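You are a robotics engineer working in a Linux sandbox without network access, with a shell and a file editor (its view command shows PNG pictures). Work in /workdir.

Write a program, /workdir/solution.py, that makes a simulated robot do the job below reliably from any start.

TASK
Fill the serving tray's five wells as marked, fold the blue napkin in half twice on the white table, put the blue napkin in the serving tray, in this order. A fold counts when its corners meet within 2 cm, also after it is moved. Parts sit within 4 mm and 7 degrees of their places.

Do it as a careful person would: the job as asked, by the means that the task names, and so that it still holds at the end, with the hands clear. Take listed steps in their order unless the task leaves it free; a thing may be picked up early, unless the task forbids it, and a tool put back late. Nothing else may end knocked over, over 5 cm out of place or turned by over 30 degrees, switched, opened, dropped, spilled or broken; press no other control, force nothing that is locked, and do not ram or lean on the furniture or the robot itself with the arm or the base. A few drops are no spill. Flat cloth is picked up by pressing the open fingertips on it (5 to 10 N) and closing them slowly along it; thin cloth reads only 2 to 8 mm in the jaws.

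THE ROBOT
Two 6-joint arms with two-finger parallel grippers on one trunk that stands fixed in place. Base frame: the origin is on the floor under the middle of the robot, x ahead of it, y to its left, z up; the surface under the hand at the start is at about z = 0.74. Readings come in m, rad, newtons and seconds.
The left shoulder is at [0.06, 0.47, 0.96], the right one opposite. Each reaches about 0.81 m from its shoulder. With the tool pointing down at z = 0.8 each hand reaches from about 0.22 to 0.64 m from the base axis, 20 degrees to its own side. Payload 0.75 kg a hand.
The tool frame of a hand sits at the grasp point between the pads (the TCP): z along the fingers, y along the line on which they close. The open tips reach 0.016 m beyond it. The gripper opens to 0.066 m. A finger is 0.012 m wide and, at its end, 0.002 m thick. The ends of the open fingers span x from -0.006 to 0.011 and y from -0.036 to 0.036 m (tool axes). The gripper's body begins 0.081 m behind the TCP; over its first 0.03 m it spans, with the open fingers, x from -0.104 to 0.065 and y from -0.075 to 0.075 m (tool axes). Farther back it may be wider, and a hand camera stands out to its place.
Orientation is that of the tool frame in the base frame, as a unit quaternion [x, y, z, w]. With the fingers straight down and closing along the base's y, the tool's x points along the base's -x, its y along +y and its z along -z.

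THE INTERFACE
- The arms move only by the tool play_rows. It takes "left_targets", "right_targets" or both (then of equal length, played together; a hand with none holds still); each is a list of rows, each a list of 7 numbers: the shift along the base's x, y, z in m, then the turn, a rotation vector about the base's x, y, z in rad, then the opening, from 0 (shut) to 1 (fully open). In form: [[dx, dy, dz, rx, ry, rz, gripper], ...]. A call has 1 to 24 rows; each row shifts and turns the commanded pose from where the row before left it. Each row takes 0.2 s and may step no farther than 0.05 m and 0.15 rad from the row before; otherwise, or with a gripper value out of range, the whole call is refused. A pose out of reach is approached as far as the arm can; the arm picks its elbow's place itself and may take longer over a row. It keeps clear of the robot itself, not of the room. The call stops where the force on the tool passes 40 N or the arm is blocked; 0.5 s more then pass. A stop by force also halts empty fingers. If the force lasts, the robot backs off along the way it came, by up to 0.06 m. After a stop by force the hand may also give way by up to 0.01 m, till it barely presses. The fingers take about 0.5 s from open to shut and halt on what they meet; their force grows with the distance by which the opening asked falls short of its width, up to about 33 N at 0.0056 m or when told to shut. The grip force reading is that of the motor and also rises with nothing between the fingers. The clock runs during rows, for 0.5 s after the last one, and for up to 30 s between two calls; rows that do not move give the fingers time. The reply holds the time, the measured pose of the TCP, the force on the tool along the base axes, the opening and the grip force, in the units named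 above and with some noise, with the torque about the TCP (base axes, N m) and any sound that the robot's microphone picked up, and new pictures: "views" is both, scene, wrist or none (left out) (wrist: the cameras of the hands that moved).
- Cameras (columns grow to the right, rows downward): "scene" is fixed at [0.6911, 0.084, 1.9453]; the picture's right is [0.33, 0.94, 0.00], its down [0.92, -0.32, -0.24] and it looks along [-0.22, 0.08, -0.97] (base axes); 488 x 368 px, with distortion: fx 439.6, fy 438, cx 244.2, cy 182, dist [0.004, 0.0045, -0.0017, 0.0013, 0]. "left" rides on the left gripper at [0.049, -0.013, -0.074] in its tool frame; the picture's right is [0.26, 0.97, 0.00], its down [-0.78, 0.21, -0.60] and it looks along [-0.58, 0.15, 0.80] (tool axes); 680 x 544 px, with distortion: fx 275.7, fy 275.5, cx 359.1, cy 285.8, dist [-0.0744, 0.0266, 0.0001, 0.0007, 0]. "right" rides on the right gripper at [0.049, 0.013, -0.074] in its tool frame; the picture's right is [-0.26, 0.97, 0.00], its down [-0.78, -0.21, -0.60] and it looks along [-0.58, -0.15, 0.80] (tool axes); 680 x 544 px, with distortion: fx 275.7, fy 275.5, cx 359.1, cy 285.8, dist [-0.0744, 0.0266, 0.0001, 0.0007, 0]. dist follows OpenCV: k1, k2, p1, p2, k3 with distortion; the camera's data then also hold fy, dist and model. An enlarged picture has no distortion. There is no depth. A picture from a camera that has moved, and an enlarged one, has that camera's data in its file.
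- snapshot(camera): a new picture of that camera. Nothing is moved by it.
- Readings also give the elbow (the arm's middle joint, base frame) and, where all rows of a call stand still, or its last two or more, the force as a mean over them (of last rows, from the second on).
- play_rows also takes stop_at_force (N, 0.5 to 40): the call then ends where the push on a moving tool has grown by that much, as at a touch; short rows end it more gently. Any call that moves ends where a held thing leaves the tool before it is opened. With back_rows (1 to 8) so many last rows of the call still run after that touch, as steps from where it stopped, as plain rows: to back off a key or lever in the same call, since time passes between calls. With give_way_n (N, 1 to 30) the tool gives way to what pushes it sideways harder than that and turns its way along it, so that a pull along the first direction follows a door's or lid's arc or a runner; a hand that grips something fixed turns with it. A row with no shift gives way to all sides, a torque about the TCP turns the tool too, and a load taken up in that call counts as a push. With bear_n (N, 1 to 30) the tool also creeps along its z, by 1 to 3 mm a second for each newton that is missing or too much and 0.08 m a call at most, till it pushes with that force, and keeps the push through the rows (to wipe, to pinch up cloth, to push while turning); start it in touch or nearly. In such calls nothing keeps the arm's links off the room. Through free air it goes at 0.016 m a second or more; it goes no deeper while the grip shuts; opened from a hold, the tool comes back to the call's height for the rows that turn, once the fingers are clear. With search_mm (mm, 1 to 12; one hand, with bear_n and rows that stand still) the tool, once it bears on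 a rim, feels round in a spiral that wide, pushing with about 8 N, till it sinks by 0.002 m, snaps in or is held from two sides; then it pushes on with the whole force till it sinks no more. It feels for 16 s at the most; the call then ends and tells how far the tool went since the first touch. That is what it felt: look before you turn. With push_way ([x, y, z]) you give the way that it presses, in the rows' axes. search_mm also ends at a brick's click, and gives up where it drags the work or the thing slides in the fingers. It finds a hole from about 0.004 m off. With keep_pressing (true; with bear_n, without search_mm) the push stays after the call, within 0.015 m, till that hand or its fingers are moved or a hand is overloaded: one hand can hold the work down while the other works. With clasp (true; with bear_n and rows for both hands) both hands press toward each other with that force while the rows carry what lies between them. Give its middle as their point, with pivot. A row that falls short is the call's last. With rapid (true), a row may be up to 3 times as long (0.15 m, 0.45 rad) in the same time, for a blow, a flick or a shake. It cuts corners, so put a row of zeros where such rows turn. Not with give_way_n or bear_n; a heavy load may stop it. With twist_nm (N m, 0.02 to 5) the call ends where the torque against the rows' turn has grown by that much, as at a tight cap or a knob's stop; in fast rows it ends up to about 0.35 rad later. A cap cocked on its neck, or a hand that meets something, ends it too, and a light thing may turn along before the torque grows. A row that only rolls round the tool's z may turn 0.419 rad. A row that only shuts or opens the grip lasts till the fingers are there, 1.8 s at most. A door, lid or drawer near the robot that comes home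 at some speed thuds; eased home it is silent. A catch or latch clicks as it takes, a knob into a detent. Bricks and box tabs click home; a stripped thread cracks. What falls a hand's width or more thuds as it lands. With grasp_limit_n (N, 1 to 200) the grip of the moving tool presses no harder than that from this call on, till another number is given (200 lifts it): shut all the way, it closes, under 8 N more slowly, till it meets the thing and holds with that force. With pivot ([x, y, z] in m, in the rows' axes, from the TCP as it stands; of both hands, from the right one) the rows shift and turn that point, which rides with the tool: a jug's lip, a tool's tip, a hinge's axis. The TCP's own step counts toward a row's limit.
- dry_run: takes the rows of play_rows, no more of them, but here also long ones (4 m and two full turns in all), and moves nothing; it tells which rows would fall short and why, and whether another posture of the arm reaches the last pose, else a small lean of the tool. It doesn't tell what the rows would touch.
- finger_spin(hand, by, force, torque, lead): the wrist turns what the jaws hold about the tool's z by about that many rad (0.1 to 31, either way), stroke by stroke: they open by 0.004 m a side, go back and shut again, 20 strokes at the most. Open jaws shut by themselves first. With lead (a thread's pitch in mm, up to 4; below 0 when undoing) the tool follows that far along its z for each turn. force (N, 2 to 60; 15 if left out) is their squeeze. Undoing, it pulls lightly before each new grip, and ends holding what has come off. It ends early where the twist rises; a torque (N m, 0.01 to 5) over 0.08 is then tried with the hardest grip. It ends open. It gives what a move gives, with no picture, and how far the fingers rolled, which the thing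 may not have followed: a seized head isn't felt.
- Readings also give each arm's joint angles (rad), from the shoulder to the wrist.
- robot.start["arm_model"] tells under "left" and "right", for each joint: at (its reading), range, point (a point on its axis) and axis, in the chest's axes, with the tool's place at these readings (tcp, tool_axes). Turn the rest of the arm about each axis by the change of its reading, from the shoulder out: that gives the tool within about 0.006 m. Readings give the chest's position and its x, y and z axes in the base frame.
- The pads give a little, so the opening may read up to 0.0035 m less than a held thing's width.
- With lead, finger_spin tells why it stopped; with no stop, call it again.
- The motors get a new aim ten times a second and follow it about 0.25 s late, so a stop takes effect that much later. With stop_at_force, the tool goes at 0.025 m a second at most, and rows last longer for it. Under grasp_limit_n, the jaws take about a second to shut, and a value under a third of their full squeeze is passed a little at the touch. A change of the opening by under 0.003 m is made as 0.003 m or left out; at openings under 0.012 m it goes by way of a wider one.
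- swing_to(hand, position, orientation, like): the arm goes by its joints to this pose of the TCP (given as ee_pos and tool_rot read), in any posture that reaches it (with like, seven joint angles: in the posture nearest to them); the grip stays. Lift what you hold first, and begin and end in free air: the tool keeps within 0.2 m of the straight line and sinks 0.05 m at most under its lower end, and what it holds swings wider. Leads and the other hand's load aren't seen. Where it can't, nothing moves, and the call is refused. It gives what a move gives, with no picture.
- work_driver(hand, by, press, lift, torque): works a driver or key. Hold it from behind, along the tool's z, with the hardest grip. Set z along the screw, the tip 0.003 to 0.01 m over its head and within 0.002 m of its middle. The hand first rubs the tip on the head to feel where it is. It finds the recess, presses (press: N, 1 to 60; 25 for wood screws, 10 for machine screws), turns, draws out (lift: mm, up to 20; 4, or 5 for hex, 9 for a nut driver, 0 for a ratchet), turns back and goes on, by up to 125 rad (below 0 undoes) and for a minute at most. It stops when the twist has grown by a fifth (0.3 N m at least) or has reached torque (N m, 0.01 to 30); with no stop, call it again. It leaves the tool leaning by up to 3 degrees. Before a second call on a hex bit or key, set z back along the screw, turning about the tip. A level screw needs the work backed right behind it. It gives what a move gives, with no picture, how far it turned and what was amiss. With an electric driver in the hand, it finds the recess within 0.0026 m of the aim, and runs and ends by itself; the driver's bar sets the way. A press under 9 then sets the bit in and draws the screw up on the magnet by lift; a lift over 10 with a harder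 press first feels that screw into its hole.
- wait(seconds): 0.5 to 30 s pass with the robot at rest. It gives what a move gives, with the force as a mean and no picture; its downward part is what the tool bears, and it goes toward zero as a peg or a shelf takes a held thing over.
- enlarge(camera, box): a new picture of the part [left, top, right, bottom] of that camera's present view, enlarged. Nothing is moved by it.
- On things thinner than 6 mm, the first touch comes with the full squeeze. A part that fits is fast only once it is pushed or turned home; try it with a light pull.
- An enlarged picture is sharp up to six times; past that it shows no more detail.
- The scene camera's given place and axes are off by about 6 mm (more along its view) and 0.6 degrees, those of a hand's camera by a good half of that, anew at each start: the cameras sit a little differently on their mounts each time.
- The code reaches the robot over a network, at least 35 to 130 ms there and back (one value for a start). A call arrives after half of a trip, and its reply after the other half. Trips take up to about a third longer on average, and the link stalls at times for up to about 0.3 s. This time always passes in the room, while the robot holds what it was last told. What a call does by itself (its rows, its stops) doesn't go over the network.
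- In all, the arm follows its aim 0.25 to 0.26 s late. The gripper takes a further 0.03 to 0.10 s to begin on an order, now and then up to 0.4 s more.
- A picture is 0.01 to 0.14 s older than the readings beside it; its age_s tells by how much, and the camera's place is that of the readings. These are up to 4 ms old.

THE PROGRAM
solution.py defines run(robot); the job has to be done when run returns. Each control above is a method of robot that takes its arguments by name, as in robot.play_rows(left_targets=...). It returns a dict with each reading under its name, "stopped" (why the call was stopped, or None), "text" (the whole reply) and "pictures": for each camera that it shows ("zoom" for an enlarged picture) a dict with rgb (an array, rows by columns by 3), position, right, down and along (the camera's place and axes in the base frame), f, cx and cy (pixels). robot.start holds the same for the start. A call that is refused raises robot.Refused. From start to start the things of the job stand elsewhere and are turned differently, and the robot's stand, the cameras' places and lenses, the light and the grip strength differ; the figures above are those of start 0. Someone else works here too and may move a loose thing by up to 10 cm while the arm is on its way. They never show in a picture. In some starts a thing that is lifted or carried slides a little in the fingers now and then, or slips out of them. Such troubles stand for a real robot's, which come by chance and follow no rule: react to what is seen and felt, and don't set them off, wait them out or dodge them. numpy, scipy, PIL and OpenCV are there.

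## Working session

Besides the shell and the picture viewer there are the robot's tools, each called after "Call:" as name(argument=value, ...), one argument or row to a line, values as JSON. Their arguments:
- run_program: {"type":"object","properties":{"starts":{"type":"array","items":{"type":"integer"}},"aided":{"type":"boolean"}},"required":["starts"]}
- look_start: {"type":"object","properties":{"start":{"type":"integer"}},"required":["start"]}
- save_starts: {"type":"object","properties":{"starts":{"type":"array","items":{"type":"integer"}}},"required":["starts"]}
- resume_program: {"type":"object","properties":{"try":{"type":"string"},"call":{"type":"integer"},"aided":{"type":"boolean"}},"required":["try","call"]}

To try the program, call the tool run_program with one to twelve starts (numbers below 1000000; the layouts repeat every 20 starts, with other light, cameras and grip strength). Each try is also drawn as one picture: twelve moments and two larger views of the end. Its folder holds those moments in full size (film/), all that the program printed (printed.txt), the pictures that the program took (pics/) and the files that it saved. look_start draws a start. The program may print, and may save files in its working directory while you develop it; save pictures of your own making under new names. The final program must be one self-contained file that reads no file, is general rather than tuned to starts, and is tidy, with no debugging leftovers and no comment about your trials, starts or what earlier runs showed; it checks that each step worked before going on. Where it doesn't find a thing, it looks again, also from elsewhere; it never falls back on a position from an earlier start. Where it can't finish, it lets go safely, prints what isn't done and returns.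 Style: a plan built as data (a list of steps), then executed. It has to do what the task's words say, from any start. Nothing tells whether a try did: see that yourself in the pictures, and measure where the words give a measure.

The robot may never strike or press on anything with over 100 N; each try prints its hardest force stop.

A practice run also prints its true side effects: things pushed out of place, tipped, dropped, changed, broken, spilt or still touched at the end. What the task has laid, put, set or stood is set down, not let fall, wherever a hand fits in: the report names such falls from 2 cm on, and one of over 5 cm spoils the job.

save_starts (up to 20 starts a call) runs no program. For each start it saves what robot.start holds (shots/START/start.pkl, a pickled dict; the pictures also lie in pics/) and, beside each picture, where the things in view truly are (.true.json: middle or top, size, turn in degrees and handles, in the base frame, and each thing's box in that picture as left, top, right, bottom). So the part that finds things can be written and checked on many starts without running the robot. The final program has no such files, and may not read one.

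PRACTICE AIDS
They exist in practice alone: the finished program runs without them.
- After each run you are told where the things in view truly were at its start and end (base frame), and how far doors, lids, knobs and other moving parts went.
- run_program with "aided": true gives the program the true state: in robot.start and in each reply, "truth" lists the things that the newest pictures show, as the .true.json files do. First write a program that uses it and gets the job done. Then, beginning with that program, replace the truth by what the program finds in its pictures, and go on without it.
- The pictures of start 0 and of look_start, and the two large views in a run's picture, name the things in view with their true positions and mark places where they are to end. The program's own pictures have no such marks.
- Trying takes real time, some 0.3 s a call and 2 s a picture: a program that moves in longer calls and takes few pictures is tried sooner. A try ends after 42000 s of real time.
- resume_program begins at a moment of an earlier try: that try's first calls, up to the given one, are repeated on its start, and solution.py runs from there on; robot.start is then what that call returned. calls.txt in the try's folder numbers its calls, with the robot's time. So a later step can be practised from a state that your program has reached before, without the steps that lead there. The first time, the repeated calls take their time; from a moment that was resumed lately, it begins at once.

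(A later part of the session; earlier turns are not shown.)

```bash
cd /workdir && cat src/c_cloth_see.py src/z_dev.py dev/base.py
```

```text
# ---------------------------------------------------------------- seeing the napkin

CLOTH_Z = TABLE_Z + 0.0015
CHECK_LOOK = (0.85, 0.52, 0.17, 0.25)
CHECK_PITCH, STRIPE, CHECKS = 0.0603, 0.0133, 6
HALF_SIDE = CHECKS * CHECK_PITCH / 2
WORK_AREA = ((0.16, -0.42), (0.86, 0.62))


class Map:
    """A picture redrawn as seen from straight above, on a level plane; rows run along x and columns along y."""

    def __init__(self, view, low, high, height, cell=0.001):
        self.low, self.cell, self.height = np.array(low[:2], float), cell, height
        axes = [np.arange(a, b, cell) for a, b in zip(low[:2], high[:2])]
        self.points = grid(*axes, [height]).reshape(len(axes[0]), len(axes[1]), 3)
        pixels = view.project(self.points)
        self.seen = view.sees(pixels, 0)
        self.rgb = view.colour(pixels, 0.5) * self.seen[..., None]
        bright = self.rgb[self.seen] if self.seen.any() else np.ones((1, 3))
        self.white = np.median(bright[bright.min(1) >= np.percentile(bright.min(1), 85)], 0)
        self.shade = self.rgb / np.maximum(self.white, 1)

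    def place(self, columns_rows):
        cells = np.asarray(columns_rows, float).reshape(-1, 2)[:, ::-1]
        return np.c_[self.low + cells * self.cell, np.full(len(cells), self.height)]

    def cells(self, points):
        return ((np.asarray(points)[..., :2] - self.low) / self.cell)[..., ::-1]

    def blueness(self):
        red, _, blue = np.moveaxis(self.shade, -1, 0)
        return (blue - red) / (blue + red + 0.1)


def check_edges(plan):
    """The outlines of the napkin's dark squares."""
    dark = plan.blueness() > 0.27
    red = cv2.GaussianBlur(plan.shade[..., 0], (0, 0), 0.8)
    slope = np.stack(np.gradient(cv2.GaussianBlur(red, (0, 0), 1.2))[::-1], -1)
    edges = Edges()
    for outline in cv2.findContours(dark.astype(np.uint8), cv2.RETR_LIST, cv2.CHAIN_APPROX_NONE)[0]:
        if cv2.contourArea(outline) * plan.cell ** 2 < 4e-4:
            continue
        cells = outline[::8, 0].astype(np.float32)
        outward = unit(sample(slope, cells))
        offsets = np.arange(-4, 4.1, 0.25)
        rise = np.maximum(np.gradient(sample(red, cells[:, None] + outward[:, None] * offsets[:, None]), axis=1), 0)
        weights = np.maximum(rise - 0.5 * rise.max(1, keepdims=True), 0) + 1e-9
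        cells = cells + outward * ((weights * offsets).sum(1) / weights.sum(1))[:, None]
        across = np.c_[outward[:, ::-1], np.zeros(len(cells))]
        edges += Edges(plan.place(cells), np.cross(UP, across), [CHECK_LOOK] * len(cells))[rise.sum(1) > 0.2]
    return edges


def flat(point, yaw):
    """A frame on the table."""
    return pose([point[0], point[1], TABLE_Z], turn(UP * yaw))


def rigid_fit(points, places):
    """The level shift and turn that take the points closest to the places."""
    a, b = points - points.mean(0), places - places.mean(0)
    rotation = turn(UP * np.arctan2(np.cross(a, b)[:, 2].sum(), (a * b)[:, :2].sum()))
    return pose(places.mean(0) - rotation @ points.mean(0), rotation)


class Cloth:
    """What a picture shows of the napkin: its outline, the middles of its whole dark squares, and their edges."""

    def __init__(self, view, height=CLOTH_Z, area=WORK_AREA):
        self.plan = plan = Map(view, *area, height)
        self.blue = blue = cv2.GaussianBlur(plan.blueness(), (0, 0), 1.0) * (plan.shade[..., 2] > 0.3)
        cloth = cv2.morphologyEx((blue > 0.045).astype(np.uint8), cv2.MORPH_CLOSE, np.ones((5, 5)))
        labels, count = ndimage.label(cv2.morphologyEx(cloth, cv2.MORPH_OPEN, np.ones((3, 3))))
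        darks = ndimage.sum(blue > 0.27, labels, np.arange(count + 1))
        if darks[1:].max(initial=0) * plan.cell ** 2 < 0.003:
            raise Trouble("the napkin is not in sight")
        mask = ndimage.binary_fill_holes(labels == 1 + darks[1:].argmax())
        self.outline = plan.place(cv2.findContours(mask.astype(np.uint8), cv2.RETR_EXTERNAL, cv2.CHAIN_APPROX_NONE)[0][0])
        self.share = mask.sum() * plan.cell ** 2 / (2 * HALF_SIDE) ** 2
        self.edges = check_edges(plan)
        red = cv2.GaussianBlur(plan.shade[..., 0], (0, 0), 0.8)
        dark = mask & (red < (np.median(red[mask & (blue > 0.27)]) + np.median(red[mask & (blue < 0.2)])) / 2)
        dark = cv2.morphologyEx(dark.astype(np.uint8), cv2.MORPH_OPEN, np.ones((7, 7)))
        _, _, stats, middles = cv2.connectedComponentsWithStats(dark)
        sizes = stats[:, cv2.CC_STAT_AREA] * (plan.cell / (CHECK_PITCH - STRIPE)) ** 2
        self.squares = plan.place(middles[(sizes > 0.8) & (sizes < 1.25)])

    def box(self):
        """The frame of the smallest rectangle round the outline, turned by 45 degrees at most, and its sides."""
        corners = cv2.boxPoints(cv2.minAreaRect(self.outline[:, :2].astype(np.float32)))
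        frame = flat(corners.mean(0), wrap(4 * heading(corners[1] - corners[0])) / 4)
        return frame, np.ptp(apply(inverse(frame), self.outline), axis=0)[:2]

    def blueness_at(self, points):
        return sample(self.blue, self.plan.cells(points))


class Weave:
    """The napkin's own shape, taken while it lies open: where its threads run, in a frame at its middle."""

    def __init__(self, cloth):
        frame, _ = cloth.box()
        if len(cloth.squares) < 30:
            raise Trouble("the napkin is not seen lying open")
        local = apply(inverse(frame), cloth.squares)[:, :2]
        index = np.round((local - (local.min(0) + local.max(0)) / 2) / CHECK_PITCH - 0.5) + 0.5
        self.threads = np.c_[index * CHECK_PITCH, np.zeros(len(index))]
        for axis, way in enumerate(np.eye(3)[:2]):
            beyond = [cloth.squares[index[:, axis] * side > 2] + side * CHECK_PITCH / 2 * frame[:3, axis] for side in (-1, 1)]
            low, high = (np.median(cloth.blueness_at(points)) for points in beyond)
            self.threads += np.sign(low - high) * STRIPE / 2 * way
        self.frame = rigid_fit(self.threads, cloth.squares)
        self.squares = apply(inverse(self.frame), cloth.squares)
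        nearness = self.nearness(self.threads)
        self.weights = np.linalg.solve(nearness + 0.01 * np.eye(len(nearness)), self.squares - self.threads)

    def nearness(self, threads):
        distances = np.linalg.norm(np.reshape(threads, (-1, 1, 3)) - self.threads, axis=2)
        return np.exp(-0.5 * (distances / 0.08) ** 2)

    def at(self, along, across):
        """Where the point that far from the middle, counted along the threads, lies in the napkin's frame."""
        threads = np.stack(np.broadcast_arrays(along, across, 0.0), -1)
        return threads + (self.nearness(threads) @ self.weights).reshape(threads.shape)

    def top_layer(self, cloth, guess, uppermost):
        """The napkin's frame as it lies for the part that is uppermost (a test on thread places), from a guess."""
        own = self.squares[uppermost(self.threads)]
        for reach in (0.029, 0.015, 0.006):
            distances = np.linalg.norm(apply(guess, own)[:, None] - cloth.squares, axis=2)
            matched = distances.min(1, initial=1) < reach
            if matched.sum() < max(2, len(own) / 2):
                raise Trouble("the napkin's top layer does not lie flat")
            guess = rigid_fit(own[matched], cloth.squares[distances.argmin(1)[matched]])
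        return guess


# ---- development aids
import time, os, pickle
np.set_printoptions(precision=1, suppress=True, linewidth=200)
T0 = time.time()
CALLS = [0]
TRUTH = {}
LOG = open("log.txt", "w") if "runs" in os.getcwd() else None
def say(*a): print(*a, file=LOG, flush=True)
def note(*a): say("   ", *a)
def trace(body, reply, plans):
    odd = [l for l in reply["text"].split("\n") if not l.startswith(("left_", "right_", "chest", "t:")) and "joints allow" not in l]
    o = f'[{CALLS[0]}] t={reply["t"]:.1f} ({time.time()-T0:.0f})'
    for arm in plans: o += f' | {arm.name[0]} {1e3*arm.tool[:3,3]} F{arm.force} T{100*arm.torque} w{1e3*arm.width:.1f}'
    say(o, *odd, reply["stopped"] or "")
class Spy:
    def __init__(s, robot):
        s._r = robot; s.start = robot.start; s.Refused = robot.Refused; s.log = [("start", {}, robot.start)]; s._see(robot.start)
    def _see(s, r):
        seen = set()
        for t in r.get("truth") or []:
            if t["name"] not in seen: TRUTH[t["name"]] = t; seen.add(t["name"])
    def __getattr__(s, name):
        def call(**k):
            r = getattr(s._r, name)(**k); CALLS[0] += 1; s._see(r)
            if LOG: pickle.dump((name, k, {a: b for a, b in r.items() if a != "pictures"}), open("calls.pkl", "ab"))
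            return r
        return call
def nap(tag=""):
    t = TRUTH.get("blue napkin")
    if t is None: return
    c = np.array(t["own_corners"]); d = lambda i, j: round(1e3 * np.linalg.norm(c[i] - c[j]))
    say("    NAPKIN", tag, (1e3 * c).round().astype(int).tolist(), t["top_z"], t["lies_open"], "d03 d12 d01 d23 d02 d13", d(0, 3), d(1, 2), d(0, 1), d(2, 3), d(0, 2), d(1, 3)); return c
def start_number():
    import re
    return int(re.search(r"start(\d+)", os.getcwd()).group(1))


PARK = {"left": pose([0.24, 0.56, 1.0], pointing_down(0.0)), "right": pose([0.24, -0.50, 1.0], pointing_down(0.0))}
DOWN = [0, 0, -1]
def table_points(low=(0.24, -0.34), high=(0.72, 0.24)):
    return grid([low[0], high[0]], [low[1], high[1]], [TABLE_Z])
def park(body, arms, yaw=0.0):
    body.move({a: [a.leaning(raised(a.tool @ pose([0, 0, -0.03]), max(0, 0.90 - a.tool[2, 3])), spare=0.015), pose(PARK[a.name][:3, 3], pointing_down(yaw * (1 if a.name == "right" else -1)))] for a in arms}, step=0.049)
def look(body, tag, height=CLOTH_Z, points=None):
    c = Cloth(body.scene_view(table_points() if points is None else points), height); nap(tag)
    f, sides = c.box(); note("seen", 1e3 * f[:2, 3], np.degrees(heading(f[:3, 0])).round(1), 1e3 * sides, round(c.share, 3), len(c.squares)); return c
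class Grip:
    def __init__(s, tool, opening, inward=None, sweep=0.0, tilt=(0, 0), hover=0.012):
        s.tool, s.opening, s.inward, s.sweep, s.tilt, s.hover = tool, opening, np.zeros(3) if inward is None else inward, sweep, np.radians(tilt), hover
    def at(s, share):
        """pose when the fingers have come this share of their way"""
        angle = s.tilt[0] + share * (s.tilt[1] - s.tilt[0])
        return nudged(s.tool, np.r_[s.inward * s.sweep * share * s.opening / 2, angle * np.cross(s.inward, UP)], apply(s.tool, TIP))
def pinch(body, cloth, grips, force, tilt=0.9, via=None, lift=0.04, rows=11):
    body.move({a: (via or {}).get(a, []) + [a.leaning(raised(g.at(0), 0.08), g.tool[:3, 1], 0.004)] for a, g in grips.items()}, {a: g.opening for a, g in grips.items()}, rest=1, views="wrist")
    for a in grips: a.take_bearings(body.hand_view(a), lambda eye: cloth.edges)
    goals = {}
    for a, g in grips.items():
        t = g.at(0); out = level(a.bearing(t[:3, 3]))
        goals[a] = nudged(t, np.r_[UP * g.hover - (0.0015 + 0.00045 * force) * out, np.radians(tilt) * np.cross(UP, out)], apply(t, TIP))
    body.settle(goals, within=(0.0015, 0.006), tries=3)
    body.grip({a: g.opening for a, g in grips.items()}, rows=10, bear_n=force, push_way=DOWN, views="wrist")
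    for a, g in grips.items():
        t = g.at(0); e = gap(t, a.tool); note("pressed", a.name, 1e3 * e[:3], np.degrees(e[3:]))
    ways, widths = {}, {}
    for a, g in grips.items():
        widths[a] = list(np.linspace(g.opening, 0.013, rows + 1)[1:]) + [0.0] * 4
        ways[a] = [nudged(a.aim, gap(g.at(0), g.at(1 - w / g.opening))) @ pose([0.001 * ((i + 1) % 2), 0, 0]) for i, w in enumerate(widths[a])]
    body.play(ways, widths, bear_n=force, push_way=DOWN, views="wrist")
    for a, g in grips.items():
        e = gap(g.at(1), a.tool); note("closed", a.name, 1e3 * e[:3], np.degrees(e[3:]), "WIDTH", round(a.width * 1e3, 1))
    nap("closed")
    body.move({a: raised(a.tool, lift) for a in grips}, step=0.02, rest=1, views="wrist")
    for a in grips: a.aim = a.reading
    return all(a.width > 0.0012 for a in grips)
def carry(body, spots, origin, end, length, roll, extra=0.03, over=0.0, ratio=1.18, release=0.02, taut=0.0, hook=None, rolling=False, ridge=0.022):
    rel = {a: inverse(origin) @ t for a, t in spots.items()}
    rel = {a: pose(t[:3, 3] + [0, np.sign(t[1, 3]) * taut / 2, 0], t) for a, t in rel.items()}
    def at(frame): return {a: a.leaning(frame @ rel[a], frame[:3, 1] if rolling else None, spare=0.012) for a in spots}
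    def go(frames, step, **k):
        poses = [at(f) for f in frames]; body.move({a: [p[a] for p in poses] for a in spots}, step=step, **k)
    def back(d, h, r=0.0): return end @ pose([-d, 0, h], turn([0, r, 0]))
    run = ratio * length + extra; high = length + 0.02 + over
    top = raised(pose(origin[:3, 3] + [-0.02, 0, 0], origin), high); start = back(run, high, roll / 2)
    go([between(origin, top, 0.5), top] + [between(top, start, k / 4) for k in range(1, 5)], 0.025, rest=2, views="both"); nap("hanging")
    if hook: hook()
    down = [back(run, length + 0.02, roll / 2)] * (over > 0)
    go(down + [back((run + extra) / 2, length / 2 + 0.017, roll * 0.75), back(extra, 0.014, roll), back(0, 0.004, roll)], 0.018, rest=1)
    for a in spots: a.aim = a.reading
    go([back(0, 0.012, roll)], 0.02, rest=1, views="both"); nap("laid")
    for a in spots: a.aim = a.reading
    body.grip({a: release for a in spots})
    go([back(-ridge, 0.018, roll / 2), back(-ridge - 0.008, 0.05), back(-0.02, 0.1)], 0.015, views="wrist")
def run(robot):
    try: trial(robot)
    except Trouble as t: say("TROUBLE", t)
def corners(): return np.array(TRUTH["blue napkin"]["own_corners"]) * 1e3
def worst(tag):
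    if not TRUTH: return 0
    c = corners(); w = np.linalg.norm(c[:, None] - c, axis=2).max(); say("WORST", tag, round(w), (c - c.mean(0)).round().astype(int)[:, :2].tolist()); return w
def fold1(body, end, opening=0.047, taut=0.0, yaw1=0.0, away=False, extra=0.03, twist=0.0, bias=0.0):
    L, R = body.left, body.right
    park(body, (L, R), 0.8); c = look(body, "start"); w = Weave(c); map_truth(c)
    pts = {a: apply(w.frame, w.at(bias + side * twist, side * (HALF_SIDE - 0.018))) for a, side in ((L, 1), (R, -1))}
    across = heading(pts[R] - pts[L]); spots = {}
    for a, yaw in ((L, across), (R, across + np.pi)):
        t = tip_at(pts[a], pointing_down(yaw)); spots[a] = a.leaning(t, t[:3, 1], 0.012)
    if not pinch(body, c, {a: Grip(t, opening) for a, t in spots.items()}, 4): raise Trouble("FAILED pinch 1")
    carry(body, spots, flat((pts[L] + pts[R]) / 2, across - np.pi / 2 + np.pi * away), flat(np.add(end, (L.shift + R.shift)[:2] / 2), np.pi + yaw1 + np.pi * away), 0.181 - opening / 2, np.radians(15), taut=taut, extra=extra)
    return w

SEEN = [np.eye(3)[:2]]
def corner_of(outline, frame, signs, reach=0.035):
    local = apply(inverse(frame), outline)[:, :2] * signs
    near = local[np.linalg.norm(local - local[local.sum(1).argmax()], axis=1) < reach]
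    return apply(frame, np.r_[near.max(0) * signs, 0])
def map_truth(c):
    if not TRUTH: return
    f = c.box()[0]; seen = np.array([corner_of(c.outline, f, np.array(s), 0.01)[:2] for s in ((-1, 1), (-1, -1), (1, -1), (1, 1))])
    SEEN[0] = cv2.estimateAffinePartial2D(corners()[:, :2] / 1e3, seen, method=cv2.LMEDS)[0]
    note("truth map residual", 1e3 * (seen_corners()[:, :2] - seen).ravel())
def seen_corners():
    c = corners() / 1e3; return np.c_[np.c_[c[:, :2], np.ones(4)] @ SEEN[0].T, c[:, 2]]
HAND_BOXES = np.array([[[-0.026, -0.076, -0.098], [0.026, 0.076, -0.068]], [[-0.106, -0.023, -0.135], [-0.03, 0.023, -0.092]], [[0.02, -0.03, -0.088], [0.066, 0.03, -0.062]],
                       [[-0.03, -0.03, -0.23], [0.03, 0.03, -0.098]], [[-0.027, -0.06, -0.068], [0.027, 0.06, -0.04]]])
HAND_POINTS = np.concatenate([grid(*np.linspace(low, high, 5).T) for low, high in HAND_BOXES])
def clearance(one, other):
    p = apply(inverse(one) @ other, HAND_POINTS)[:, None]
    return np.linalg.norm(np.maximum(np.maximum(HAND_BOXES[:, 0] - p, p - HAND_BOXES[:, 1]), 0), axis=2).min()
def keep(name, view):
    pickle.dump({k: (v.astype(np.uint8) if k == "rgb" else v) for k, v in view.__dict__.items() if k != "_blurred"}, open(f"{name}.pkl", "wb"))
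def caught(grip_arm, which):
    tip = apply(grip_arm.tool, TIP); c = seen_corners()[which]
    note("corners from the tip", (1e3 * (c - tip)).round().astype(int).tolist(), "width", round(1e3 * grip_arm.width, 1))
    return bool((c[:, 2] > tip[2] - 0.028).all() and (np.linalg.norm(c - tip, axis=1) < 0.05).all())
def approach(body, nears, goals):
    """comes to the goals without turning back, making up for the lag seen on the way"""
    body.move(nears, step=0.02, rest=1)
    ways = {}
    for a, goal in goals.items():
        lag = gap(a.reading, a.aim); note("lag", a.name, 1e3 * lag[:3], np.degrees(lag[3:]))
        ways[a] = straight(a.aim, nudged(a.reading_for(goal), lag), 0.012); ways[a] += ways[a][-1:]
    body.play(ways, views="wrist")
    for a, goal in goals.items(): e = gap(goal, a.tool); note("arrived", a.name, 1e3 * e[:3], np.degrees(e[3:]))
```

```bash
cd /workdir && cat dev/scoop.py dev/e10.py dev/fake.py dev/t12.py dev/offl.py dev/sum.py dev/pic.py
```

```text
def dustpan(arm, tip, way, lean, opening):
    """rear fingertip at tip; the fingers lean so that they point along the heading way"""
    ahead = level(way); tilt = turn(np.cross(ahead, UP) * lean)
    return tip_at(tip + tilt @ ahead * opening / 2, tilt @ pointing_down(way + arm.hand * np.pi / 2))
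def rear_tip(arm, tool=None, width=None):
    tool = arm.tool if tool is None else tool
    return apply(tool, TIP + [0, arm.hand * (arm.width if width is None else width) / 2, 0])
def border(outline, point, outward, width=0.008):
    """the outline's outermost place on the line through point along outward"""
    offsets = outline - point; near = abs(offsets @ np.cross(UP, outward)) < width; reach = offsets[near] @ outward
    return point + outward * np.median(reach[reach > reach.max() - 0.006])
def end_frame(outline, along, length=0.11):
    """frame at the far corner of the end that along points to: y along, x across"""
    for _ in range(2):
        part = outline[outline @ along > (outline @ along).max() - length]
        box = cv2.boxPoints(cv2.minAreaRect(part[:, :2].astype(np.float32))); along = level(heading(along) + wrap(4 * (heading(box[1] - box[0]) - heading(along))) / 4)
    return along
def state(tag, arm, goal, axes):
    say("AT", tag, "tip off", 1e3 * axes @ (rear_tip(arm) - goal), "corners", (1e3 * (seen_corners() - rear_tip(arm) * [1, 1, 0] - UP * TABLE_Z) @ axes.T).round().astype(int).tolist(), "top", TRUTH["blue napkin"]["top_z"], "w", round(1e3 * arm.width, 1))
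def glide(body, arm, tools, step, opening=None, force=None):
    way = body.route(arm, tools, step); way += way[-1:]
    if force: way[-1] = way[-1] @ pose([0.001, 0, 0])
    body.play({arm: way}, None if opening is None else {arm: opening}, views="wrist", **(dict(bear_n=force, push_way=DOWN) if force else {}))
def scoop(body, arm, c, v, via):
    frame, sides = c.box(); across, inward = frame[:3, 0], frame[:3, 1] * arm.hand; axes = np.array([across, inward, UP]); lean, w = np.radians(v["lean"]), v["opening"]
    middle = frame[:3, 3]; nose = border(c.outline, middle, -across); side = border(c.outline, nose + 0.03 * across, -inward)
    nose = border(c.outline, side + inward * v["entry"], -across) + UP * 0.0016; way = heading(across)
    far = (c.outline[(c.outline - side) @ inward < 0.05] - nose) @ across; width = far.max(); note("nose", 1e3 * nose, "side", 1e3 * side, "width", 1e3 * width)
    body.move({arm: via + [dustpan(arm, nose + 0.02 * across + UP * 0.07, way, lean, w)]}, {arm: w}, rest=1, views="wrist")
    arm.take_bearings(body.hand_view(arm), lambda eye: c.edges)
    start = nose - 0.016 * across
    for h in (0.03, 0.014):
        glide(body, arm, [dustpan(arm, start + UP * h, way, lean, w)], 0.02); state("hover", arm, start, axes); arm.aim = arm.reading
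    body.grip({arm: w}, rows=8, bear_n=v["force"], push_way=DOWN, views="wrist"); state("down", arm, start, axes)
    def low(p): return p * [1, 1, 0] + UP * rear_tip(arm)[2]
    for d in (0.006, v["under"]):
        glide(body, arm, [dustpan(arm, low(nose + d * across), way, lean, w)], v["step"], force=v["force"]); state("in", arm, nose + d * across, axes)
    def along(a): return border(c.outline, nose + a * across, -inward, 0.012) + inward * (v["depth"] + v["hidden"] * a / 0.18)
    first, turned = nose + v["under"] * across, way + arm.hand * np.pi / 2
    glide(body, arm, [dustpan(arm, low(first + s * (along(0.04) - first)), way + s * (turned - way), lean, w) for s in np.linspace(0, 1, 7)[1:]], 0.01, force=v["force"]); state("turned", arm, along(0.04), axes)
    stops = np.linspace(0.04, width - v["from"], 7)[1:]
    for part in (stops[:3], stops[3:]):
        glide(body, arm, [dustpan(arm, low(along(a)), turned, lean, w) for a in part], v["slide"], force=v["force"]); state("slid", arm, along(part[-1]), axes)
    spot = rear_tip(arm); widths = list(np.linspace(w, 0.013, 5)[1:]) + [0.0] * 3; shares = [0.3, 0.55, 0.8, 1, 1, 1, 1]
    tools = [dustpan(arm, spot + UP * 0.007 * s, turned, lean + s * (np.radians(45) - lean), x) for s, x in zip(shares, widths)]
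    body.play({arm: [arm.reading_for(t) @ pose([0.001 * (i % 2), 0, 0]) for i, t in enumerate(tools)]}, {arm: widths}, views="wrist"); state("shut", arm, spot, axes)
    return spot * [1, 1, 0] + UP * TABLE_Z, across, inward
def let_go(body, arm, outward, opening=0.046):
    widths = [0.014, 0.025, 0.036, opening]
    body.play({arm: [nudged(arm.aim, np.r_[outward * (x / 2 + 0.003), 0, 0, 0]) for x in widths]}, {arm: widths}, views="wrist"); nap("opened")
    body.move({arm: [arm.leaning(raised(arm.tool, h), spare=0.004) for h in (0.03, 0.08)]}, step=0.02, views="wrist")
def spread(tag, along):
    c = seen_corners() * 1e3; w = np.linalg.norm(c[:, None] - c, axis=2).max(); axes = np.array([along, np.cross(along, UP), UP])
    say("SPREAD", tag, round(w), ((c - c.mean(0) * [1, 1, 0] - [0, 0, 740]) @ axes.T).round().astype(int).tolist()); return w
def held(arm, which):
    c = seen_corners()[which]; say("HELD", (1e3 * (apply(inverse(arm.tool), c) - TIP)).round().astype(int).tolist(), "w", round(1e3 * arm.width, 1))
    return arm.width > 0.0008 and (np.linalg.norm(c - rear_tip(arm), axis=1) < 0.11).all() and (c[:, 2] > TABLE_Z + 0.01).all()
def fold2(body, v):
    R = body.right
    for attempt in range(2):
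        park(body, (body.left, R) if attempt == 0 else (R,), 0.8); c = look(body, "fold1", TABLE_Z + 0.0035, table_points((0.26, -0.32), (0.6, 0.18))); before = seen_corners()
        spot, across, along = scoop(body, R, c, v, [pose([0.38, -0.26, 0.92], pointing_down(1.3))]); way = heading(along)
        offset = before[[1, 2]].mean(0) - spot; e, d = offset @ across, -offset @ along; note("corner across, depth", 1e3 * e, 1e3 * d)
        def at(s, h, lean): return R.leaning(dustpan(R, spot + along * s + UP * h, way, np.radians(lean), 0), spare=0.008)
        body.move({R: [at(0, 0.04, 40), at(-0.015, 0.09, 30)]}, step=0.02, rest=1, views="wrist")
        if held(R, [1, 2]): break
        body.move({R: at(0, 0.012, 20)}, step=0.02); let_go(body, R, -along); v = {**v, **v["retry"]}
    else: raise Trouble("no flat grip")
    body.move({R: [at(-0.06, 0.17, 15), at(-0.075, 0.215, 10)]}, step=0.025, rest=1, views="wrist"); held(R, [1, 2])
    body.move({R: [at(-0.02, 0.19, 5), at(0.02, 0.16, 0)]}, step=0.025, rest=1, views="both")
    c = look(body, "drawn", TABLE_Z + 0.0035, table_points((0.26, -0.32), (0.6, 0.18))); along = end_frame(c.outline, along); across = np.cross(along, UP); way = heading(along); note("heading", np.degrees(way))
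    def goal(): return (seen_corners()[[0, 3]].mean(0) - e * across - (d + v["extra"]) * along) * [1, 1, 0] + UP * TABLE_Z
    spot = goal(); note("goal", 1e3 * spot)
    body.move({R: [at(-0.075, 0.12, 0), at(-0.03, 0.065, v["last"] / 2), at(-0.012, 0.035, v["last"])]}, step=0.018, rest=1, views="both"); spread("low", along); R.aim = R.reading; spot = goal()
    body.move({R: at(0, 0.009, v["last"])}, step=0.01, rest=2, views="wrist"); R.aim = R.reading; state("laid", R, spot, np.array([across, along, UP])); spread("laid", along)
    let_go(body, R, along); park(body, (R,), 0.8)
    c = look(body, "fold2", TABLE_Z + 0.006, table_points((0.26, -0.32), (0.6, 0.1))); spread("fold2", along); return c
def transport(body, c, v):
    L = body.left
    for attempt in range(2):
        spot, across, inward = scoop(body, L, c, v, [pose([0.38, 0.1, 0.94], pointing_down(-1.3))]); way = heading(inward); spread("shut", -inward)
        def at(s, h, lean): return L.leaning(dustpan(L, spot + level(way) * s + UP * h, way, np.radians(lean), 0), spare=0.008)
        body.move({L: [at(0, 0.04, 40), at(0.0, 0.09, 30)]}, step=0.02, rest=1, views="wrist")
        if held(L, [0, 1, 2, 3]): break
        body.move({L: at(0, 0.012, 20)}, step=0.02); let_go(body, L, -inward); park(body, (L,), 0.8); v = {**v, **v["retry"]}
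        c = look(body, "again", TABLE_Z + 0.006, table_points((0.26, -0.32), (0.6, 0.1))); spread("again", -inward)
    else: raise Trouble("no flat grip on four")
    body.move({L: [at(0.01, 0.2, 10), at(0.0, 0.27, 0)]}, step=0.03, rest=1, views="both"); held(L, [0, 1, 2, 3])
    spot, way = np.array([0.33, 0.05, TABLE_Z]) + L.shift * [1, 1, 0], np.radians(-30)
    body.move({L: at(0.2, 0.25, 0)}, step=0.03, rest=1, views="both"); body.scene_view(table_points((0.3, -0.2), (0.6, 0.2)))
    body.move({L: [at(0.19, 0.2, 0), at(0.1, 0.1, 10), at(0.025, 0.022, 15), at(0, 0.008, 10)]}, step=0.018, rest=1, views="both"); L.aim = L.reading; spread("laid", -level(way))
    let_go(body, L, -level(way)); park(body, (L,), 0.8)
    look(body, "moved", TABLE_Z + 0.006, table_points((0.26, -0.2), (0.6, 0.2))); spread("moved", -level(way))
STARTS = [0, 1, 2, 3, 4, 5, 8, 9, 10, 11, 15, 18]
def trial(robot):
    s = start_number(); body = Body(Spy(robot)); k = STARTS.index(s)
    v = {"lean": (57, 50)[k % 2], "opening": 0.055, "force": (2, 4)[k // 2 % 2], "entry": (0.030, 0.045, 0.022)[k % 3], "under": (0.026, 0.018)[k // 6], "step": (0.005, 0.01)[k // 4 % 2], "slide": (0.009, 0.018)[k // 3 % 2],
         "depth": (0.016, 0.024, 0.02)[k // 4], "hidden": 0.009, "from": (0.05, 0.08, 0.065)[k % 3], "extra": 0.003, "last": (0, -10)[k // 2 % 2]}
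    v["retry"] = {"lean": 107 - v["lean"], "force": 6, "depth": 0.03, "under": 0.032, "entry": 0.035}
    say("VARIANT", v)
    fold1(body, (0.357, -0.055))
    c = fold2(body, v)
    transport(body, c, {**v, "hidden": 0.003, "opening": 0.062, "from": 0.048, "depth": v["depth"] + 0.004})
"""kinematic stand-in for the robot: checks code paths, reach and clearances"""
import sys, numpy as np, offl, util, cv2
class Fake:
    class Refused(Exception): pass
    def __init__(s, S, n, zooms=()):
        s.S = S; s.start = offl.start(n); s.arms = {h: S.Arm(h, s.start) for h in S.HANDS}; s.cmd = {h: a.reading for h, a in s.arms.items()}; s.w = {h: 0.066 for h in S.HANDS}; s.t = 0; s.zooms = list(zooms); s.n = 0
    def reply(s, pictures={}):
        r = dict(t=s.t, text="", stopped=None, pictures=pictures)
        for h, a in s.arms.items():
            q = a.angles_for(s.cmd[h]); r.update({h + "_ee_pos": s.cmd[h][:3, 3], h + "_tool_rot": s.S.Rotation.from_matrix(s.cmd[h][:3, :3]).as_quat(), h + "_joint angles": np.insert(q, 2, 0), h + "_width": max(s.w[h], 0.002), h + "_contact_force": [0, 0, 0], h + "_wrist_torque": [0, 0, 0]})
        return r
    def play_rows(s, views=None, bear_n=None, **k):
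        S = s.S; s.n += 1; warn = {}
        n = max(len(k.get(h + "_targets", [])) for h in S.HANDS); assert 1 <= n <= 24
        for i in range(n):
            for h, a in s.arms.items():
                if h + "_targets" not in k: continue
                row = np.array(k[h + "_targets"][i]); assert np.linalg.norm(row[:3]) <= 0.05 and np.linalg.norm(row[3:6]) <= 0.15
                s.cmd[h] = t = S.nudged(s.cmd[h], row[:6]); s.w[h] = row[6] * 0.066
                tips = S.apply(t, S.TIP + np.array([[0, -0.5, 0], [0, 0.5, 0]]) * s.w[h])
                if bear_n: s.cmd[h] = t = S.raised(t, max(-0.004, 0.741 - tips[:, 2].min()))
                p = S.apply(t, S.HAND_POINTS[:500]); q = a.angles_for(t)
                for name, bad in (("span", a.span(t) - S.LONGEST_SPAN), ("joints", max((a.limits[:, 0] + 0.08 - q).max(), (q - a.limits[:, 1] + 0.08).max())), ("plate", np.minimum(0.192 - p[:, 0], 0.84 - p[:, 2]).max()), ("table", 0.745 - p[:, 2].min()), ("singular", 0.15 - abs(q[4]))):
                    if bad > 0: warn[h, name] = max(warn.get((h, name), 0), round(bad, 3))
            c = S.clearance(s.cmd["left"], s.cmd["right"])
            if c < 0.045: warn["hands"] = min(warn.get("hands", 1), round(c, 3))
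        s.t += 0.5 + 0.2 * n
        if warn: print("WARN call", s.n, warn)
        return s.reply({h: s.start["pictures"][h] for h in S.HANDS})
    def snapshot(s, camera): s.n += 1; return s.reply({camera: s.start["pictures"][camera]})
    def enlarge(s, camera, box):
        s.n += 1; z = s.zooms.pop(0) if len(s.zooms) > 1 else s.zooms[0]; z, shift = z if isinstance(z, tuple) else (z, (0, 0))
        p = util.loadpic(z); p["position"] = p["position"] + [*shift, 0]; return s.reply({"zoom": p})
import sys; sys.path.insert(0,'dev')
import numpy as np, offl, fake, util
S=offl.load('dev/base.py','dev/scoop.py','dev/e10.py')
S.Arm.take_bearings=lambda *a,**k: True; S.start_number=lambda:int(sys.argv[1]); S.held=lambda *a:True
Z='runs/019_start0/pics/'
import glob; z=sorted(glob.glob(Z+'*zoom.png'))
f=fake.Fake(S,0,[z[0],(z[1],(0.015,0.01)),(z[1],(0.015,-0.15)),(sorted(glob.glob('runs/018_start3/pics/*zoom.png'))[-1],(0.07,-0.06))])
S.TRUTH['blue napkin']=util.truth(0)['blue napkin']
look=S.look
def look2(body,tag,*a):
    c=look(body,tag,*a); T=S.TRUTH['blue napkin']
    if tag=='fold1': T['own_corners']=[[.53,.134,.741],[.53,-.229,.741],[.53,-.238,.741],[.53,.126,.741]]
    if tag=='drawn': T['own_corners']=[[.53,-.03,.741],[.53,-.229,.9],[.53,-.238,.9],[.53,-.04,.741]]
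    return c
S.look=look2; S.trace=lambda b,r,p: print(f.n,round(r['t'],1),[(a.name,(1e3*S.rear_tip(a)).round(),np.degrees(a.angles).round()) for a in p])
S.say=lambda *a:None if a[0] in('AT','SPREAD') or 'NAPKIN' in a[0] else print(*a)
S.trial(f)
"""offline harness: loads src + extras, builds arms from a saved start"""
import sys, glob, types, pickle
sys.path.insert(0,'/workdir/dev')
def load(*extra):
    m=types.ModuleType('S'); 
    for f in sorted(glob.glob('/workdir/src/[a-z]_*.py'))+list(extra): exec(compile(open(f).read(),f,'exec'),m.__dict__)
    return m
def start(s): return pickle.load(open(f'/workdir/shots/{s}/start.pkl','rb'))
import sys,re,glob
run=sys.argv[1]; pat=sys.argv[2] if len(sys.argv)>2 else '.'; 
for d in sorted(glob.glob(f'/workdir/runs/{run}_start*'),key=lambda x:int(x.split('start')[-1])):
    s=d.split('start')[-1]
    if len(sys.argv)>3 and s not in sys.argv[3].split(','): continue
    print('==',s)
    for l in open(d+'/log.txt'):
        if re.search(pat,l):
            m=re.match(r'\s*NAPKIN (.*?) (\[\[.*\]\]) (\S+) (\S+) d03.*d13 (.*)',l)
            if m:
                c=eval(m.group(2)); print('  ',m.group(1).ljust(8),' '.join('%d,%d,%d'%(p[0],p[1],p[2]-740) for p in c),'| d',*m.group(5).split()[:2])
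            else: print('  ',l.strip()[:230])
"""usage: pic.py COLS WIDTH run:starts:kind:indices ...   e.g. 007:3,4:zoom:-1"""
import sys, glob, os, cv2; sys.path.insert(0,'/workdir/dev')
from tile import tile
if os.path.exists('/workdir/dev/t.png'): os.remove('/workdir/dev/t.png')
ims=[]
for a in sys.argv[3:]:
    run,starts,kinds,idx=a.split(':')
    for s in starts.split(','):
      for kind in kinds.split(','):
        d=glob.glob(f'/workdir/runs/{run}_start{s}*')
        d=[x for x in d if x.endswith(f'start{s}')] or d
        fs=sorted(glob.glob(d[0]+f'/pics/*_{kind}.png'))
        for i in (range(len(fs)) if idx=='all' else map(int,idx.split(','))):
            if not -len(fs)<=i<len(fs): continue
            im=cv2.imread(fs[i]); im=cv2.LUT(im,((__import__('numpy').arange(256)/255)**0.8*255).astype('uint8')); cv2.putText(im,f's{s} {os.path.basename(fs[i])[:-4]}',(4,24),0,0.8*im.shape[1]/680,(0,255,255),2,cv2.LINE_AA); ims.append(im)
tile(ims,'/workdir/dev/t.png',int(sys.argv[1]),int(sys.argv[2]))
```

```bash
cd /workdir && grep -n "def " dev/e7.py dev/e8.py dev/e9.py dev/nip.py dev/e6.py; sed -n 1,200p dev/e7.py | grep -n -A16 "def arrange"; cat dev/layouts.txt | head -30
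```

```text
dev/e7.py:1:def edge_grip(arm, inner, inward, opening, layers, facing, sweep=0.0, lean=0.0):
dev/e7.py:9:def tip_grip(arm, corner, outward, depth, layers, facing):
dev/e7.py:15:def posed(tip, yaw, lean=(0, 0)):
dev/e7.py:17:def arrange(wishes, guess=None, weights=None, least=0.052):
dev/e7.py:20:    def tools(x): return {a: posed(wishes[a][0], wishes[a][1], x[2 * i:2 * i + 2]) for i, a in enumerate(arms)}
dev/e7.py:21:    def misfit(x):
dev/e7.py:31:def flip_plan(L, R, grips, frame, shift, v):
dev/e7.py:34:    def wishes(y, h, share, off=np.zeros(3), drawn=1):
dev/e7.py:39:def open_and_leave(body, arm, width, way, rise=0.0):
dev/e7.py:50:def grips2(L, R, outline, frame, v):
dev/e7.py:59:def flip_ways(L, R, grips, frame, v, goal_y=-0.085):
dev/e7.py:65:def trial(robot):
dev/e7.py:83:    def tools(w):
dev/e7.py:85:    def go(ws, step, **k):
dev/e7.py:113:    def back(d, h, lean=0.0): return L.leaning(posed(g.exit - out * d + UP * h, g.yaw, -lean * out[:2]), spare=0.012)
dev/e8.py:3:    def __init__(s, arm, exit, inward, opening, facing, thick=0.002, sweep=1.0, shut=0.0, lean=0.0):
dev/e8.py:7:    def at(s, share):
dev/e8.py:11:    def held(s): return pose(s.tool[:3, 3] + s.inward * s.opening / 2, s.tool)
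dev/e8.py:12:def nip(body, cloth, grips, force, via=None, rows=10):
dev/e8.py:22:    def log(tag, a, g, share):
dev/e8.py:32:def unnip(body, grips, rows=4):
dev/e8.py:36:def trial(robot):
dev/e9.py:1:def spread(tag, along):
dev/e9.py:4:def pairs(tag, along):
dev/e9.py:7:def crease_spots(L, R, tube, edge):
dev/e9.py:17:def fold2(body, v):
dev/e9.py:35:def transport(body, c, out, side, v, end, way):
dev/e9.py:45:    def go(frames, step, **k): body.move({L: [L.leaning(f @ rel, spare=0.012) for f in frames]}, step=step, **k)
dev/e9.py:46:    def back(d, h, r=0.0): return end @ pose([-d, 0, h], turn([0, r, 0]))
dev/e9.py:57:def trial(robot):
dev/nip.py:3:    def __init__(s, arm, exit, inward, opening, facing, thick=0.002, sweep=1.0, shut=0.0, lean=0.0):
dev/nip.py:7:    def at(s, share):
dev/nip.py:11:    def held(s): return pose(s.tool[:3, 3] + s.inward * s.opening / 2, s.tool)
dev/nip.py:12:def nip(body, cloth, grips, force, via=None, rows=10):
dev/nip.py:22:    def log(tag, a, g, share):
dev/nip.py:32:def unnip(body, grips, rows=4):
dev/e6.py:1:def corner_grip(arm, corner, along, side, kind, layers, facing, lean=0.0, sweep=0.0):
dev/e6.py:14:def caught(grip_arm, which):
dev/e6.py:18:def let_go(body, grips, tools, opening=0.04):
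dev/e6.py:23:def approach(body, nears, goals):
dev/e6.py:32:def plan2(L, R, outline, frame, kind, rkind, sweep):
dev/e6.py:39:def apart(tools, least=0.05):
dev/e6.py:48:def zway(origin, end, inset=0.04):
dev/e6.py:50:    def back(x, h): return end @ pose([x + inset, 0, h])
dev/e6.py:56:def trial(robot):
dev/e6.py:75:    def at(frame): return apart({a: frame @ rel[a] for a in rel})
dev/e6.py:76:    def go(frames, step, **k):
17:def arrange(wishes, guess=None, weights=None, least=0.052):
18-    """wishes: {arm: (tip, yaw, lean)}"""
19-    arms = list(wishes); want = np.concatenate([wishes[a][2] for a in arms]); w = np.repeat([(weights or {}).get(a, 1.0) for a in arms], 2)
20-    def tools(x): return {a: posed(wishes[a][0], wishes[a][1], x[2 * i:2 * i + 2]) for i, a in enumerate(arms)}
21-    def misfit(x):
22-        t = tools(x); out = list(w * (x - want))
23-        for a in arms:
24-            p = apply(t[a], HAND_POINTS)
25-            out += [100 * max(0, a.span(t[a]) - LONGEST_SPAN + 0.014), 100 * np.maximum(np.minimum(0.2 - p[:, 0], 0.855 - p[:, 2]), 0).max(), 100 * max(0, 0.758 - p[:, 2].min())]
26-        if len(arms) == 2: out.append(100 * max(0, least - clearance(*t.values())))
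27-        return out
28-    guesses = [np.concatenate([0.5 * level(a.bearing(wishes[a][0]))[:2] for a in arms])] + ([] if guess is None else [guess])
29-    x = min((least_squares(misfit, x0, max_nfev=25, ftol=1e-3, xtol=1e-3) for x0 in guesses), key=lambda r: r.cost).x
30-    return tools(x), x
31-def flip_plan(L, R, grips, frame, shift, v):
32-    """waypoints of both hands; shift is how far the free end is drawn along"""
33-    local = {a: apply(inverse(frame), g.exit) for a, g in grips.items()}
== 0 [0.342, 0.2883, 0.9901] [0.3507, 0.0002, 0.9515] [0.6911 0.084  1.9453] [-0.0001, -0.0001, 0.9601]
   serving tray [0.568, 0.34, 0.756] [0.3, 0.33, 0.032] 86.0
   juice glass [0.585, 0.424, 0.786] [0.056, 0.055, 0.08] 86.0
   green dip pot [0.676, 0.372, 0.769] [0.05, 0.049, 0.046] 86.0
   yellow butter pot [0.668, 0.272, 0.767] [0.043, 0.042, 0.042] 86.0
   white salt shaker [0.571, 0.245, 0.773] [0.027, 0.027, 0.055] 86.0
   black pepper shaker [0.578, 0.329, 0.773] [0.027, 0.027, 0.055] 86.0
   blue napkin [[0.261, 0.169], [0.259, -0.194], [0.62, -0.203], [0.622, 0.161]]
   white table [0.52, 0.13, 0.74] [0.9, 0.61] -90.0
   serving tray [0.61, 0.337, 0.746] [0.282, 0.23] 86.0
== 1 [0.3359, 0.3741, 1.0646] [0.3499, 0.0191, 0.9498] [ 0.3015 -0.1402  1.9244] [0.0001, 0.0001, 0.9601]
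   serving tray [0.503, 0.396, 0.756] [0.3, 0.33, 0.032] -98.0
   juice glass [0.481, 0.313, 0.786] [0.056, 0.055, 0.08] -98.0
   green dip pot [0.393, 0.371, 0.769] [0.05, 0.049, 0.046] -98.0
   yellow butter pot [0.407, 0.47, 0.767] [0.043, 0.042, 0.042] -98.0
   white salt shaker [0.506, 0.492, 0.773] [0.027, 0.027, 0.055] -98.0
   black pepper shaker [0.494, 0.407, 0.773] [0.027, 0.027, 0.055] -98.0
   blue napkin [[0.329, 0.131], [0.28, -0.227], [0.633, -0.286], [0.685, 0.074]]
   white table [0.52, 0.13, 0.74] [0.9, 0.61] -90.0
   serving tray [0.462, 0.402, 0.746] [0.282, 0.23] -98.0
== 2 [0.3782, 0.4308, 1.0434] [0.286, 0.0175, 0.9517] [0.5134 0.2635 1.963 ] [0.0001, 0.0001, 0.9598]
   serving tray [0.565, 0.343, 0.756] [0.3, 0.33, 0.032] -88.0
   juice glass [0.557, 0.258, 0.786] [0.056, 0.055, 0.08] -88.0
   green dip pot [0.461, 0.3, 0.769] [0.05, 0.049, 0.046] -88.0
   yellow butter pot [0.458, 0.4, 0.767] [0.043, 0.042, 0.042] -88.0
   white salt shaker [0.552, 0.438, 0.773] [0.027, 0.027, 0.055] -88.0
   black pepper shaker [0.554, 0.353, 0.773] [0.027, 0.027, 0.055] -88.0
   blue napkin [[0.27, 0.125], [0.247, -0.237], [0.606, -0.266], [0.628, 0.096]]
   white table [0.52, 0.13, 0.74] [0.9, 0.61] -90.0
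   serving tray [0.523, 0.342, 0.746] [0.282, 0.23] -88.0
```

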